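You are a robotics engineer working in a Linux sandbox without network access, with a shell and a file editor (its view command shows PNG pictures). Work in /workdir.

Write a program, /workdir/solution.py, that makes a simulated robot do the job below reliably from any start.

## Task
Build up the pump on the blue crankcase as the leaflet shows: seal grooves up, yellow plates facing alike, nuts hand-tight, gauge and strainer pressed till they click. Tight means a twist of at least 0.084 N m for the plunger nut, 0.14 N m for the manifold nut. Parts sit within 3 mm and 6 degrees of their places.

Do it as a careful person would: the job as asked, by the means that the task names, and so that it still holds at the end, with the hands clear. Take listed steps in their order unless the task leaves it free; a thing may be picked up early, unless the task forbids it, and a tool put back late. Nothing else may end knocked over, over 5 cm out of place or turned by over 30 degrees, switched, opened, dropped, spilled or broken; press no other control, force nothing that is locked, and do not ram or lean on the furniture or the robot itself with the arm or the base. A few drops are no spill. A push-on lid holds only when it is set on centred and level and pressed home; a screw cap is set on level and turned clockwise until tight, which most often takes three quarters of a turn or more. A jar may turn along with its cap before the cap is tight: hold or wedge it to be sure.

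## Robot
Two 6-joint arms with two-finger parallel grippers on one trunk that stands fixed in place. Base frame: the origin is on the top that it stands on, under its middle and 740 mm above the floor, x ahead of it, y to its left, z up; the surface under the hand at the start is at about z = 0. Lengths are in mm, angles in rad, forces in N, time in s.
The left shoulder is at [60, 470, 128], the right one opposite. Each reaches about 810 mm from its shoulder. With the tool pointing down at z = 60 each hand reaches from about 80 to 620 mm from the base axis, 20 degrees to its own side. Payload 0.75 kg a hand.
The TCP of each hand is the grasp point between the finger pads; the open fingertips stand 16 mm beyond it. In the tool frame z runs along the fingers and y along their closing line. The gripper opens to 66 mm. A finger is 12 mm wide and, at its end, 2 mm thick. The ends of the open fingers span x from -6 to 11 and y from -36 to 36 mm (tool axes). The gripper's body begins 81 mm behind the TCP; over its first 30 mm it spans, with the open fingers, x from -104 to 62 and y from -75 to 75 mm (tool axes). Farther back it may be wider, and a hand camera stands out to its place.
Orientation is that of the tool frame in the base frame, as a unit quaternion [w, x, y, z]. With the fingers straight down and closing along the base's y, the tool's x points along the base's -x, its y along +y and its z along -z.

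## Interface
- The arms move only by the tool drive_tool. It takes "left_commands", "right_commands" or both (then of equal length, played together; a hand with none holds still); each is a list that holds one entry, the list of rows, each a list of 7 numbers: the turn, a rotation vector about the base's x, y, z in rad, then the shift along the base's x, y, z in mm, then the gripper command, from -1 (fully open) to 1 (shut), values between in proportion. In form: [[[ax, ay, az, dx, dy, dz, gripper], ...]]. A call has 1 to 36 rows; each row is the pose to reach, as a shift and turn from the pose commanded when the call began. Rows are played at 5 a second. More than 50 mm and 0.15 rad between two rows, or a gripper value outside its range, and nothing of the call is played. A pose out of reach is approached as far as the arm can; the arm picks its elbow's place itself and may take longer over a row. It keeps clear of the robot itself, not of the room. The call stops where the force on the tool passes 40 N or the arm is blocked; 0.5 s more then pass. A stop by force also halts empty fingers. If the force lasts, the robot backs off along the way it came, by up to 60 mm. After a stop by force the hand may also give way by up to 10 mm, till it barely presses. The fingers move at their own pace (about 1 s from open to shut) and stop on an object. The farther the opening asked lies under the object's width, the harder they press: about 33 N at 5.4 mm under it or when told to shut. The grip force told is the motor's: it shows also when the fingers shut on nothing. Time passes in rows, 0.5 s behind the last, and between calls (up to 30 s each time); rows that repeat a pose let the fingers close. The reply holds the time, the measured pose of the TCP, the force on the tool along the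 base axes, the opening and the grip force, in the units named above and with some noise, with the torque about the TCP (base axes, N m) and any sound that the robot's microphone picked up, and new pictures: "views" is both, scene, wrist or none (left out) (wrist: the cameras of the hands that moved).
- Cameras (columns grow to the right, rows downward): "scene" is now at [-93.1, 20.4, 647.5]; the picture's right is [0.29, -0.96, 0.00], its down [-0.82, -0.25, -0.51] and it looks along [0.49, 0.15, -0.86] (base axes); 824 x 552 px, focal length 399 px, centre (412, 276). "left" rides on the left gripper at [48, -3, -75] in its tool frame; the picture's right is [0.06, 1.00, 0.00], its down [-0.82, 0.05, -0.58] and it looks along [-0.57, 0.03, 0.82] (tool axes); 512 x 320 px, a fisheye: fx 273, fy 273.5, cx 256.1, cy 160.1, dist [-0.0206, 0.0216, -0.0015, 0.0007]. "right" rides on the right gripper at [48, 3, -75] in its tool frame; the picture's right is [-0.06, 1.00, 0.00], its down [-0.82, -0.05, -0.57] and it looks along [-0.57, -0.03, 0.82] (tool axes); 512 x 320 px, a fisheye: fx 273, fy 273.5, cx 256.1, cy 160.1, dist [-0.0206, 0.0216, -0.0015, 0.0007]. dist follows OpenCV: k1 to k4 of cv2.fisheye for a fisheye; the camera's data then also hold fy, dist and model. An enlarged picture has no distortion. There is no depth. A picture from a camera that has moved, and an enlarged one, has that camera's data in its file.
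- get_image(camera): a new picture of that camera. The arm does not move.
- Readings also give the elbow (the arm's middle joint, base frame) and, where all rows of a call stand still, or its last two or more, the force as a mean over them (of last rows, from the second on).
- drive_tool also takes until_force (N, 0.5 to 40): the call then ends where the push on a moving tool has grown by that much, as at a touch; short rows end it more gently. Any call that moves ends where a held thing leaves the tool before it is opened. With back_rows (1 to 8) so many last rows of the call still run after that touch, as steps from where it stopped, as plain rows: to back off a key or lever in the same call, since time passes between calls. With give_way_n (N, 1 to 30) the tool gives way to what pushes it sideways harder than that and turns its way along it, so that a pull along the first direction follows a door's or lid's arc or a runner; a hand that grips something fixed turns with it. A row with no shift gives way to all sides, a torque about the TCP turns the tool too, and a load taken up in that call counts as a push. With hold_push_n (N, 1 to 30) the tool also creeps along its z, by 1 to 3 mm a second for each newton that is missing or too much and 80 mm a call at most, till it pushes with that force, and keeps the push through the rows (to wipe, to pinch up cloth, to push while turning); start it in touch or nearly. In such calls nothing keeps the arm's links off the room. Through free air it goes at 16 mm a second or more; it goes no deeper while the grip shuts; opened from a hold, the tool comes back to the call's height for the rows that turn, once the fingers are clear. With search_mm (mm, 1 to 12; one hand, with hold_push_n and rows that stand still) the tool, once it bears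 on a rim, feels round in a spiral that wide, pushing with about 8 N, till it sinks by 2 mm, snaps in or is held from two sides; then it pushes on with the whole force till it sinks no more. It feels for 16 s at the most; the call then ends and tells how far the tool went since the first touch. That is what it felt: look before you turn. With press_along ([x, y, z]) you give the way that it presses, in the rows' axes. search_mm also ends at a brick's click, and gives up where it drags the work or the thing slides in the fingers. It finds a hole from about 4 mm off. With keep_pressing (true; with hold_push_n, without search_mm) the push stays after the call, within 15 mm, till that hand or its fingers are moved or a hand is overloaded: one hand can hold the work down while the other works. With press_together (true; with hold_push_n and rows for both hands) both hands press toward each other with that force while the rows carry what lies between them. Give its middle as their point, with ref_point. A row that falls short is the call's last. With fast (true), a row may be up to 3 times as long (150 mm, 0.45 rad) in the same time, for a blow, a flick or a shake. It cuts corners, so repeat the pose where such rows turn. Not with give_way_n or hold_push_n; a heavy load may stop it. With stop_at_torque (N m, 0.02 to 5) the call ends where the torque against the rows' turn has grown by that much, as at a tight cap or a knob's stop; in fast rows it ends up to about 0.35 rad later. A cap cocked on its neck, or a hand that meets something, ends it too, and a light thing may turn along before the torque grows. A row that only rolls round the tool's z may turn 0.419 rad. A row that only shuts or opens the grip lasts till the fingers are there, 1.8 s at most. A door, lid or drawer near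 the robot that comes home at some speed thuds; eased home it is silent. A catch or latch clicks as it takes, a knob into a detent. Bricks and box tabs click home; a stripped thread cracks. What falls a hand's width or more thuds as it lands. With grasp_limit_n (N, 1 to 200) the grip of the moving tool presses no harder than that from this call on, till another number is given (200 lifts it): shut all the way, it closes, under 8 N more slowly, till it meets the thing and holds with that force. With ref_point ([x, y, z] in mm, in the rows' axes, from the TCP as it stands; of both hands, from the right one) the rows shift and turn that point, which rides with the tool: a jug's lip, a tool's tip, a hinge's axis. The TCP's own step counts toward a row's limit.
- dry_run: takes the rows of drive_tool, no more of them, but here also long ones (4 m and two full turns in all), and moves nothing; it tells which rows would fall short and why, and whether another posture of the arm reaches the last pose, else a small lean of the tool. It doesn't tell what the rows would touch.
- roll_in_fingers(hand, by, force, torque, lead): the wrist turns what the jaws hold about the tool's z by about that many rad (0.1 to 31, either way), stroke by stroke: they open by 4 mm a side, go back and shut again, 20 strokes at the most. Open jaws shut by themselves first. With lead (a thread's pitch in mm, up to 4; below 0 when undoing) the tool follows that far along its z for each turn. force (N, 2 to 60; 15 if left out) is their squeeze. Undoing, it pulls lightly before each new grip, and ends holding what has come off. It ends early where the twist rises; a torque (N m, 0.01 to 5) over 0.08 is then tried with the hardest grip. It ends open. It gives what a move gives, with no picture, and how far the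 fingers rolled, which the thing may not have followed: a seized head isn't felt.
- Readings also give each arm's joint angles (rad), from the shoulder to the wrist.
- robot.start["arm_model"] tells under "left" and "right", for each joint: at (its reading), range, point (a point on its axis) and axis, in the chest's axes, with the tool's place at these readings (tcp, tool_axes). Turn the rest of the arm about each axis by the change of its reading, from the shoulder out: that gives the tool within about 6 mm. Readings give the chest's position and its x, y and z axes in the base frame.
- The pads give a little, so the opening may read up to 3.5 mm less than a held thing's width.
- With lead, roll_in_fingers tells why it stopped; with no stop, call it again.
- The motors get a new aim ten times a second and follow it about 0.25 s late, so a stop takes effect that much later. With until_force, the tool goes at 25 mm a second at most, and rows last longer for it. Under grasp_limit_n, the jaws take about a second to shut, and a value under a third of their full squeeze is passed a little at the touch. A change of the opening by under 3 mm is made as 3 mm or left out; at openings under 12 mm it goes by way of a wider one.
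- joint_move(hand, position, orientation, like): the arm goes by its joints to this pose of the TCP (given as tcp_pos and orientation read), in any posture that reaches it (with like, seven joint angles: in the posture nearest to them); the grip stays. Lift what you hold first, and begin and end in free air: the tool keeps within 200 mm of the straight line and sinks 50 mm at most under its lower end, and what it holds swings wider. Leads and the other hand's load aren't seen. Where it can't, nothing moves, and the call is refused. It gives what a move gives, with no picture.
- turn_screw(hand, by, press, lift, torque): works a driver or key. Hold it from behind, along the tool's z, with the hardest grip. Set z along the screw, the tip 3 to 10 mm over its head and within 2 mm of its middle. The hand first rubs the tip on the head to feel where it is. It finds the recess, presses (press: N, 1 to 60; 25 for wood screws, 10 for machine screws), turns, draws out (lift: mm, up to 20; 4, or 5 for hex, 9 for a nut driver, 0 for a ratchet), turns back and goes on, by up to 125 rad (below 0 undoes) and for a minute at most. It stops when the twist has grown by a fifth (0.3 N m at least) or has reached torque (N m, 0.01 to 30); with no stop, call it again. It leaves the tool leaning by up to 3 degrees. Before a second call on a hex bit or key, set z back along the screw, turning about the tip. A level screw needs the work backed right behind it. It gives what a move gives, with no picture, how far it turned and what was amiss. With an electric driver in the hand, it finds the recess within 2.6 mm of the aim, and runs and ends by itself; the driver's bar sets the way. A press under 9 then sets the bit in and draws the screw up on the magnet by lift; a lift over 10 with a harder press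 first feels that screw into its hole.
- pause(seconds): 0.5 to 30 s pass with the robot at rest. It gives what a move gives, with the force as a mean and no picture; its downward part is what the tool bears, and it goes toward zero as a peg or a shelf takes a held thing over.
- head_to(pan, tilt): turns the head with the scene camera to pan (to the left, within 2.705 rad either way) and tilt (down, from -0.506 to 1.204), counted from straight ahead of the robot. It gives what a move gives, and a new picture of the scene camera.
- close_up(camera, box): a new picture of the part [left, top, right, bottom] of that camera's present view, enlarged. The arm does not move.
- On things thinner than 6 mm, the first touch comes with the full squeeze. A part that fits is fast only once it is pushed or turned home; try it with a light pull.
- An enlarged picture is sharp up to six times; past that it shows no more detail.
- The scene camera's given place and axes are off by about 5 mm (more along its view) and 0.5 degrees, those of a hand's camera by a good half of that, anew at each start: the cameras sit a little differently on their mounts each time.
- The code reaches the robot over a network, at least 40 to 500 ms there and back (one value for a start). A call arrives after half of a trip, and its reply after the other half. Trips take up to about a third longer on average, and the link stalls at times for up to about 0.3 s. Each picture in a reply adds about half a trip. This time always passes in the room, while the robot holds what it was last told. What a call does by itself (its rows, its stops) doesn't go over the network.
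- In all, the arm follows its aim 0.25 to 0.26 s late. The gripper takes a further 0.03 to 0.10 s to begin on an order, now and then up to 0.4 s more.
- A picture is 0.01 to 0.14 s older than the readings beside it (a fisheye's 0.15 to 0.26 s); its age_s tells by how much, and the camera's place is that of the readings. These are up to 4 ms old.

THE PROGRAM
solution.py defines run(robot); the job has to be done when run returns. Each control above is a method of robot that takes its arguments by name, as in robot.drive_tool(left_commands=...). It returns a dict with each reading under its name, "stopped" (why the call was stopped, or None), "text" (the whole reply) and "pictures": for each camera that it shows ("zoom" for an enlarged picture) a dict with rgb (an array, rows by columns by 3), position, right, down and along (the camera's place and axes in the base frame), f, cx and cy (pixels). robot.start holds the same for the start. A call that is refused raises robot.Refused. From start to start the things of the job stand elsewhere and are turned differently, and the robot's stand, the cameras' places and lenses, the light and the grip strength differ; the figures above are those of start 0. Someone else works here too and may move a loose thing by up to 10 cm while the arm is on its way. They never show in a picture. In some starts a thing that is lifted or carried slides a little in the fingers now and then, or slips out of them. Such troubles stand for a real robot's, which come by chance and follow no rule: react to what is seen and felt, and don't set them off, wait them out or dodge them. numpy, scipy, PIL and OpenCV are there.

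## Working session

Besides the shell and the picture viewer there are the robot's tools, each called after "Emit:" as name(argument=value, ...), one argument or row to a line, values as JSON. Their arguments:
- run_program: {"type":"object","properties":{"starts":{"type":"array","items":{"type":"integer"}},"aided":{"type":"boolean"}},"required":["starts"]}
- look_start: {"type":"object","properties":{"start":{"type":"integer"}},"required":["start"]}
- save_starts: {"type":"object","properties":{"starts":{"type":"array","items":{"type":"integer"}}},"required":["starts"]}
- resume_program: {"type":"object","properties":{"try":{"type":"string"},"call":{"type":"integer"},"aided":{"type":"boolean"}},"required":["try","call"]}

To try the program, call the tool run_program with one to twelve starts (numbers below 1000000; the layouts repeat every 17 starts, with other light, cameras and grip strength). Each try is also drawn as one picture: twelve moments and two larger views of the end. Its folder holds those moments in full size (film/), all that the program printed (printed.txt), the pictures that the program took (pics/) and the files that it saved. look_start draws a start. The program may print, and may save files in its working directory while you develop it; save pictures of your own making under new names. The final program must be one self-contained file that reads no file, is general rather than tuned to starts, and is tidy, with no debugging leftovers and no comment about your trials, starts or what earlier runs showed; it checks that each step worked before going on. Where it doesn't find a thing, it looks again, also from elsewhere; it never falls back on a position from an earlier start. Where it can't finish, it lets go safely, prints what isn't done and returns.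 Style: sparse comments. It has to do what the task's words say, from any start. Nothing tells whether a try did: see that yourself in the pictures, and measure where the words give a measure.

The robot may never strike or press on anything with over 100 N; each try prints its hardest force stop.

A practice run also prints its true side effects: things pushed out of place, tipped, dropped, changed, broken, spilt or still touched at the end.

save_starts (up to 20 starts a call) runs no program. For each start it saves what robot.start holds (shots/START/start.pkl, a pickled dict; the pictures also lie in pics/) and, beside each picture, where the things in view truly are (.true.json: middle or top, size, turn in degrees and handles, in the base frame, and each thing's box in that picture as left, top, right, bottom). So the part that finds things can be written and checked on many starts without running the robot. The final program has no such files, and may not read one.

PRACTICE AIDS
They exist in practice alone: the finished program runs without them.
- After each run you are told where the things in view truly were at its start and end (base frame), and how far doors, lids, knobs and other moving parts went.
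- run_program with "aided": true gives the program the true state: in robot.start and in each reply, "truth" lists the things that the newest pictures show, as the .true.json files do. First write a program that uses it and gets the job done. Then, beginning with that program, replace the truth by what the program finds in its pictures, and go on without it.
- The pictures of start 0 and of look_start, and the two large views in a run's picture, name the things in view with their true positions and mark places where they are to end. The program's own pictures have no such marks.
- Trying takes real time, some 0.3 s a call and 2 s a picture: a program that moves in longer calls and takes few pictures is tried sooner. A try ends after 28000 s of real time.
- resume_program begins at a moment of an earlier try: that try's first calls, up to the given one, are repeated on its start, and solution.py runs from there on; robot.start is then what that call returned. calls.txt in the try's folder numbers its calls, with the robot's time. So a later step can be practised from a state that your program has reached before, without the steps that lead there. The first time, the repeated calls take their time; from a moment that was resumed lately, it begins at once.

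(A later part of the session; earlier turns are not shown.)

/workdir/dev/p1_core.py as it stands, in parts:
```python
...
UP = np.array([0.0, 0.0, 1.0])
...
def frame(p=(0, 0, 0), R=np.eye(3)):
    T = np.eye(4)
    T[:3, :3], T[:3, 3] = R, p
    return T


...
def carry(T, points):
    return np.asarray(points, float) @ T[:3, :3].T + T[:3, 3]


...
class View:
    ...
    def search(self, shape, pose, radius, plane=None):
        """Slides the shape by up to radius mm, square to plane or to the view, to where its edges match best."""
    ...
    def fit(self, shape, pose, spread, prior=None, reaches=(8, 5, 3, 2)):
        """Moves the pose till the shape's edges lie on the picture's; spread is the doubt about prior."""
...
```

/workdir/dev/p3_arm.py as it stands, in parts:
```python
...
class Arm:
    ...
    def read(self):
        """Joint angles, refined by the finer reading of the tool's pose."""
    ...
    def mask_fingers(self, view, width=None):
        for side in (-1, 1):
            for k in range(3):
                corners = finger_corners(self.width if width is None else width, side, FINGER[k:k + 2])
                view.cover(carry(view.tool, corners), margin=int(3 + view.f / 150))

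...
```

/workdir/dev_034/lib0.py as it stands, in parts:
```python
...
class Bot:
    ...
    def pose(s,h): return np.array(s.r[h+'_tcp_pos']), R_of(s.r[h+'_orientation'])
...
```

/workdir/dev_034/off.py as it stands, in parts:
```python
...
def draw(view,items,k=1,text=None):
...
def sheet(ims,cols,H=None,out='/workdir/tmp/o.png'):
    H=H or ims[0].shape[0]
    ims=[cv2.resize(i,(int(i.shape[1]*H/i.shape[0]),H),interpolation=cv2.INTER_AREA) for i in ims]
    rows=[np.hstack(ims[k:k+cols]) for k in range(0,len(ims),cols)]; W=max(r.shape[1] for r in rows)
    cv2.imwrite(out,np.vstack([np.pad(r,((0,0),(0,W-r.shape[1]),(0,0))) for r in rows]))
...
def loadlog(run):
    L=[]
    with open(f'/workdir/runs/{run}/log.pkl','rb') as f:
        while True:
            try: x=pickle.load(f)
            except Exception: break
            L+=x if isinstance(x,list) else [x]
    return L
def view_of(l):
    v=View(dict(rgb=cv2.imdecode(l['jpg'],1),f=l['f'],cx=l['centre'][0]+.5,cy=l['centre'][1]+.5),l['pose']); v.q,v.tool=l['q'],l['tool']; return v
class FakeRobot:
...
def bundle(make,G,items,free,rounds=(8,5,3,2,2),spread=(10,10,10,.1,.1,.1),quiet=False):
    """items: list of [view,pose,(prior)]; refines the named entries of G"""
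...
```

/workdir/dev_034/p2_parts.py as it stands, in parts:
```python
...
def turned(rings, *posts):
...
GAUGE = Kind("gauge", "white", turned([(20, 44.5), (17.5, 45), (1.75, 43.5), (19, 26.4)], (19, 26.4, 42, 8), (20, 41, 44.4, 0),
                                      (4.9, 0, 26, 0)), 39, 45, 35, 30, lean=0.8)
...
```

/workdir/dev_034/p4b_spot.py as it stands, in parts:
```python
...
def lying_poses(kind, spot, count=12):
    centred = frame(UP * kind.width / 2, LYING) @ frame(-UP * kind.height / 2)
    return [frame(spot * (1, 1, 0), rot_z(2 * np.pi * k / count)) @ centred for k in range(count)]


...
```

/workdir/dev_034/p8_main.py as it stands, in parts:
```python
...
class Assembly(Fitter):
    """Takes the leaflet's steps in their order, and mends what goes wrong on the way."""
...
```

View /workdir/tmp/o.png

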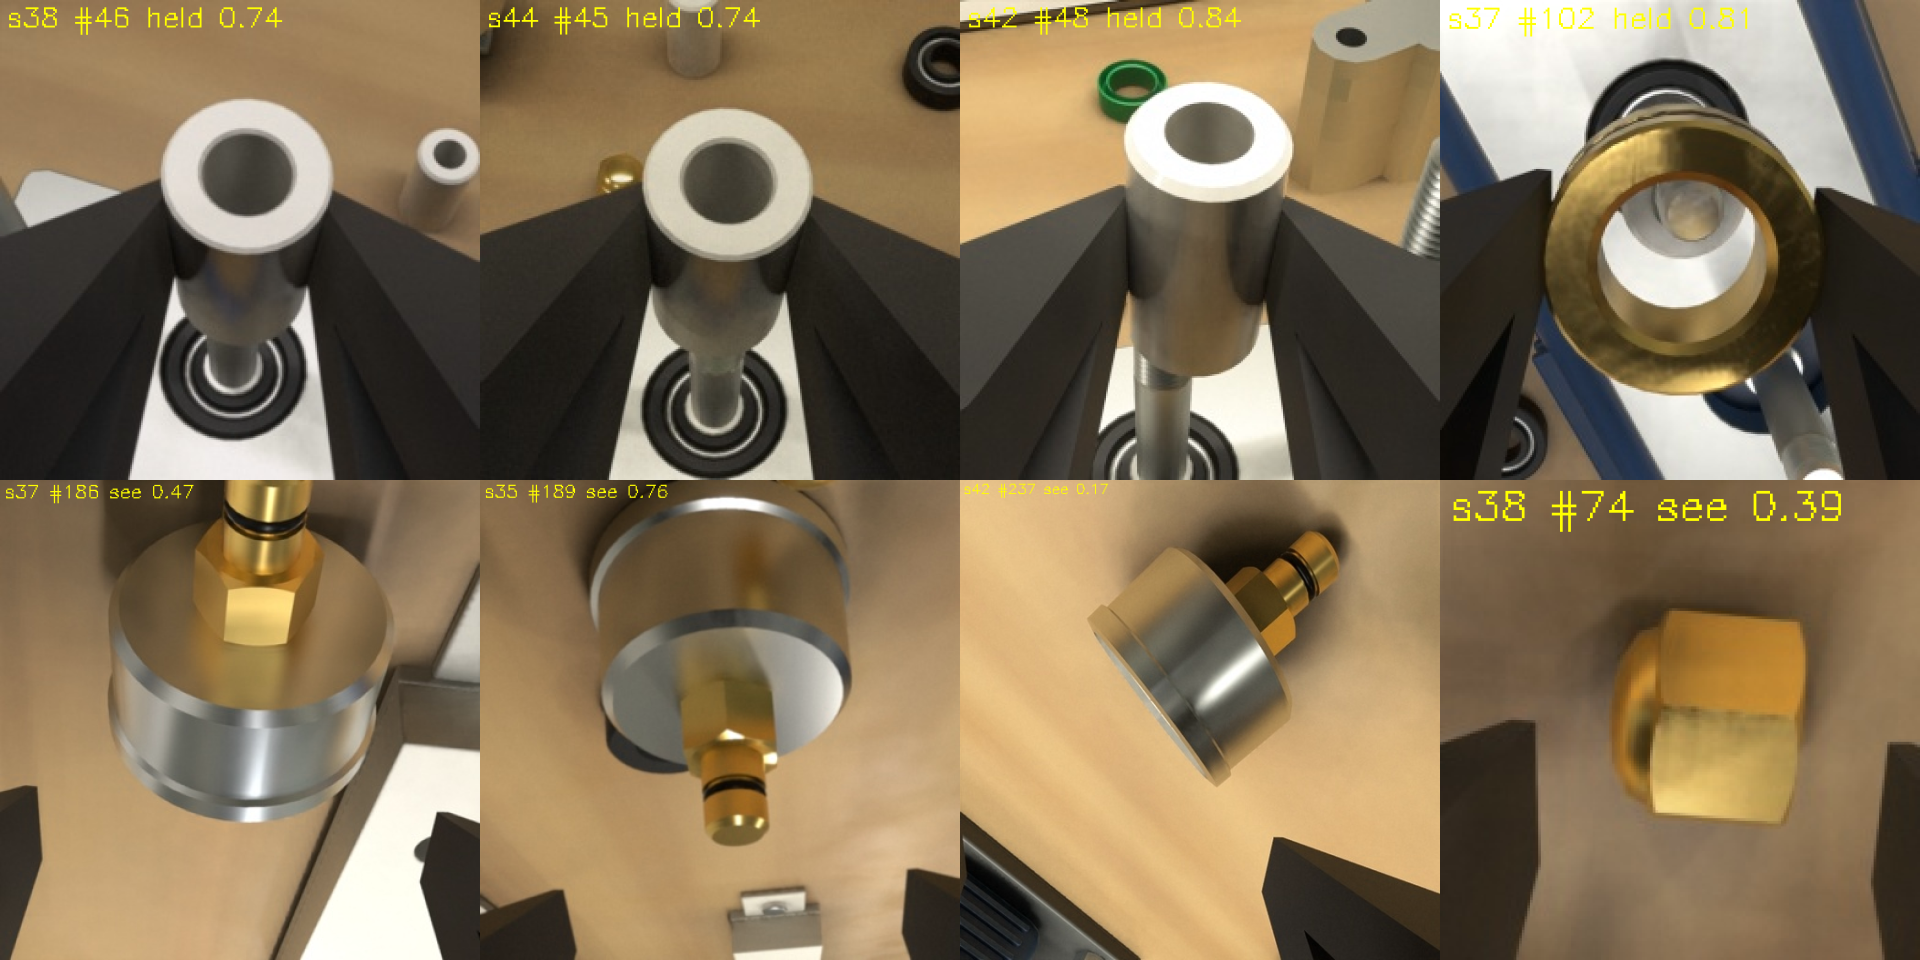

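```bash
cd /workdir; cat > tmp/a.py <<'EOF'
exec(open('/workdir/dev/off.py').read())
LL={}
def get(s,i):
    if s not in LL: LL[s]=loadlog('035_start%d'%s)
    l=LL[s][i]; v=view_of(l); job.arms[0].mask_fingers(v,l['width']); return v,l
job=Assembly(FakeRobot(2))
def gauge(G): return turned([(20, 44.5), (17.5, 45), (1.75, 43.5), (19, G['zb']),(G['rb'],G['z0']),(20,G['zr']),(4.9,G['o1']),(4.9,G['o2']),(4.9,G['c']),(G['rt'],0.0)], (19, G['zb'], 41, 8), (20, G['zr'], 44.4, 0),(G['rb'],G['z0'],30,0),(7,G['h'],26,0),(4.9, G['c'], G['h'], 6))
G=dict(zb=26.4,rb=17.6,z0=25,zr=41.,o1=7.,o2=9.,c=.8,rt=4.1,h=16.)
def hyps(kind,mid,z=0):
    up=frame(mid*(1,1,0)+z*UP); 
    return [up,up@kind.end_for_end]+lying_poses(kind,mid,24)
items=[]; ims=[]
sh=gauge(G)
for s,i in [(42,179),(42,208),(42,237),(37,140),(37,169),(37,170),(37,171),(37,185),(37,186),(35,135),(35,160),(35,187),(35,188),(35,189),(35,193),(35,196)]:
    v,l=get(s,i); mid=carry(l['fit'],22*UP)
    fs=[v.fit(sh,v.search(sh,p,45,UP),np.r_[3-np.abs(p[2,:3]),.003+.2*np.abs(p[2,:3])],reaches=(14,10,6,4,3,2)) for p in hyps(GAUGE,mid)]
    f=max(fs,key=lambda f:f.count*(2-1/max(f.share,.01)))
    f=v.fit(sh,f.pose,(3,3,3,.1,.1,.01)); print(s,i,round(f.share,2),round(f.count),'axis z %.3f'%f.pose[2,2],'mid',carry(f.pose,35*UP))
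    items.append([v,f.pose])
G=bundle(gauge,G,items,list(G),rounds=(6,4,3,2,2),spread=(3,3,3,.1,.1,.01))
sheet([draw(v,[(gauge(G),p,(0,0,255))]) for v,p in items],6,310)
EOF
python tmp/a.py
```

```text
42 179 0.0 0 axis z 0.000 mid [101.28 129.7   19.5 ]
42 208 0.19 18 axis z 0.999 mid [95.94 85.87 33.47]
42 237 0.12 13 axis z 0.999 mid [87.71 78.28 33.22]
37 140 0.54 75 axis z -0.002 mid [488.41 163.47  23.81]
37 169 0.34 42 axis z -0.005 mid [486.65 164.86  20.12]
37 170 0.23 31 axis z 0.000 mid [488.19 163.97  19.42]
37 171 0.47 70 axis z -0.028 mid [487.42 165.11  20.83]
37 185 0.39 57 axis z 0.016 mid [462.54 172.    18.98]
37 186 0.35 47 axis z 0.005 mid [462.63 171.63  19.96]
35 135 0.13 14 axis z -0.010 mid [305.32 179.87  18.25]
35 160 0.59 88 axis z -0.005 mid [335.76 261.3   22.83]
35 187 0.24 23 axis z -0.000 mid [441.67  54.12  19.12]
35 188 0.59 100 axis z -1.000 mid [420.23  18.94   9.97]
35 189 0.62 101 axis z -1.000 mid [420.12  18.61   9.47]
35 193 0.51 88 axis z 0.004 mid [167.11 -11.28  22.96]
35 196 0.42 67 axis z -0.028 mid [149.75  -2.59  20.54]
share 0.368 {'zb': (26.41, 0.04), 'rb': (17.58, 0.03), 'z0': (24.92, 0.04), 'zr': (41.05, 0.04), 'o1': (6.57, 0.13), 'o2': (9.47, 0.07), 'c': (1.12, 0.15), 'rt': (4.31, 0.19), 'h': (16.0, 1.83)}
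```

View /workdir/tmp/o.png

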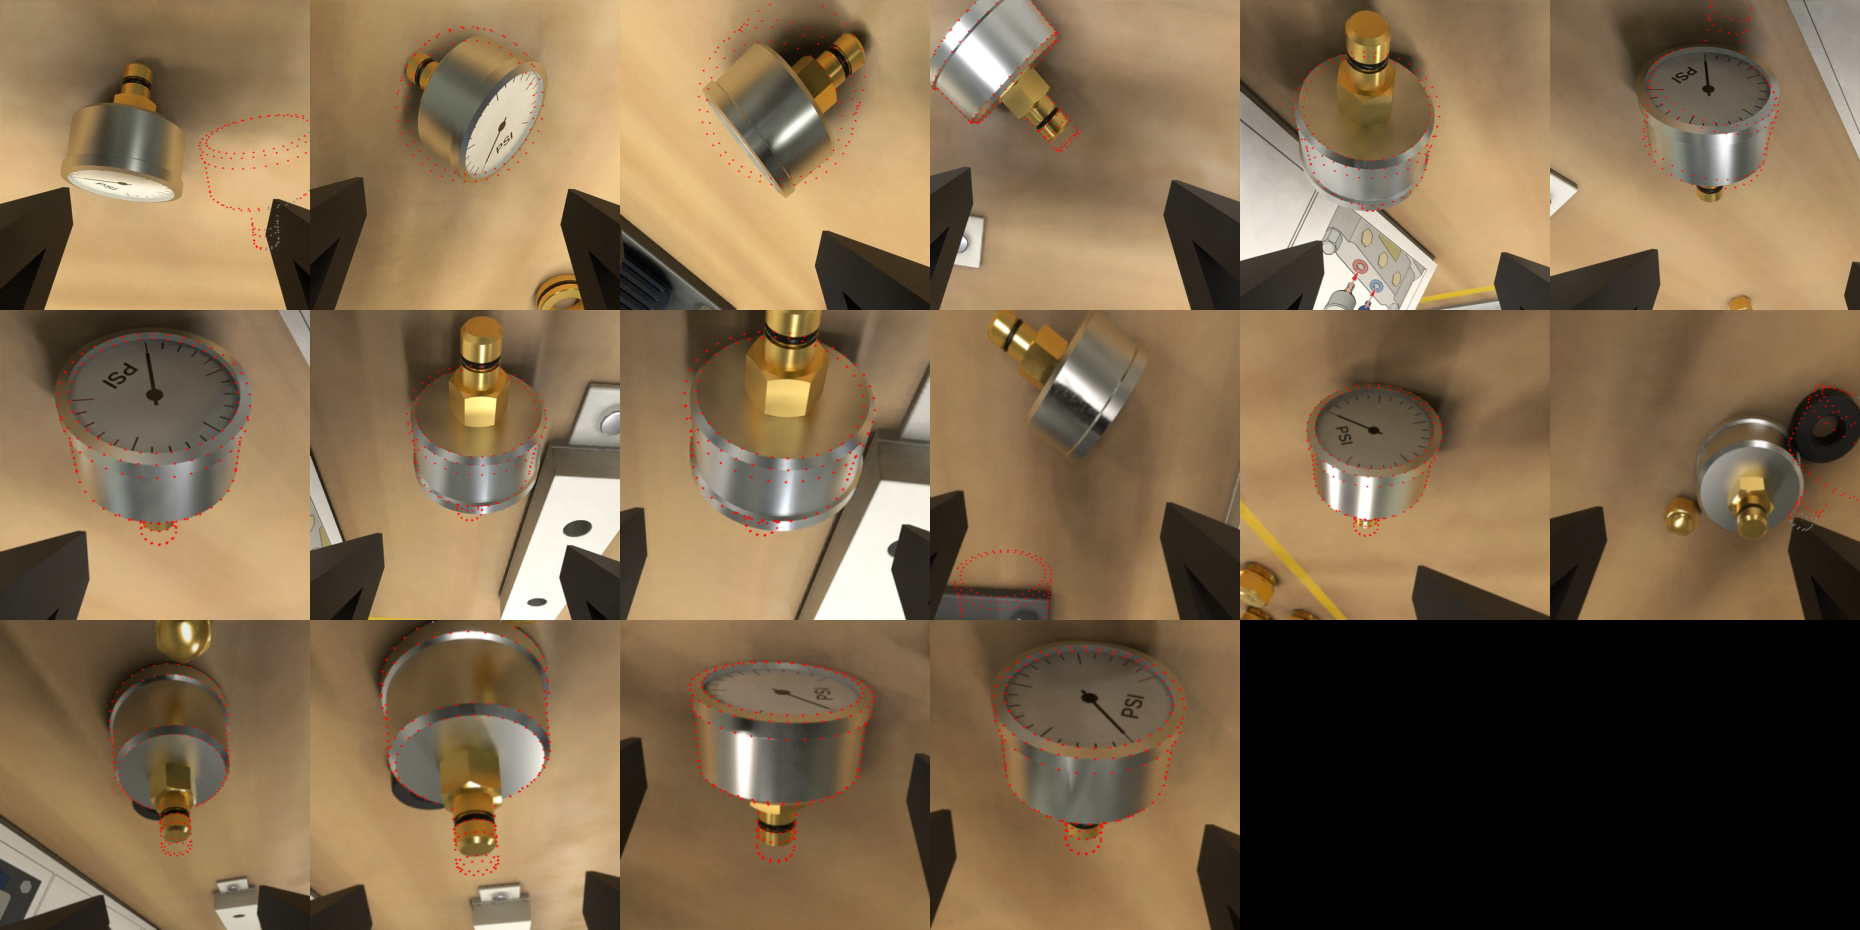

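```bash
cd /workdir; wc -l dev/*.py; ls
```

```text
    11 dev/build.py
    53 dev/dbg.py
    73 dev/drop.py
    11 dev/e1.py
    22 dev/e2.py
    29 dev/e3.py
    14 dev/e4.py
    20 dev/e5.py
    71 dev/lib0.py
    84 dev/off.py
   397 dev/p1_core.py
   137 dev/p2_parts.py
   381 dev/p3_arm.py
   139 dev/p4_bench.py
    98 dev/p4b_spot.py
   240 dev/p5_job.py
   312 dev/p6_handle.py
   248 dev/p7_run.py
    93 dev/p8_main.py
    51 dev/vis0.py
    52 dev/x1.py
    31 dev/x2.py
    42 dev/x3.py
    34 dev/x4.py
    13 dev/x5.py
    12 dev/x6.py
    45 dev/xb.py
  2713 total
dev
dev_032
dev_034
dev_ctx4
dev_ctx6
pics
runs
shots
solution.py
start0
tmp
```

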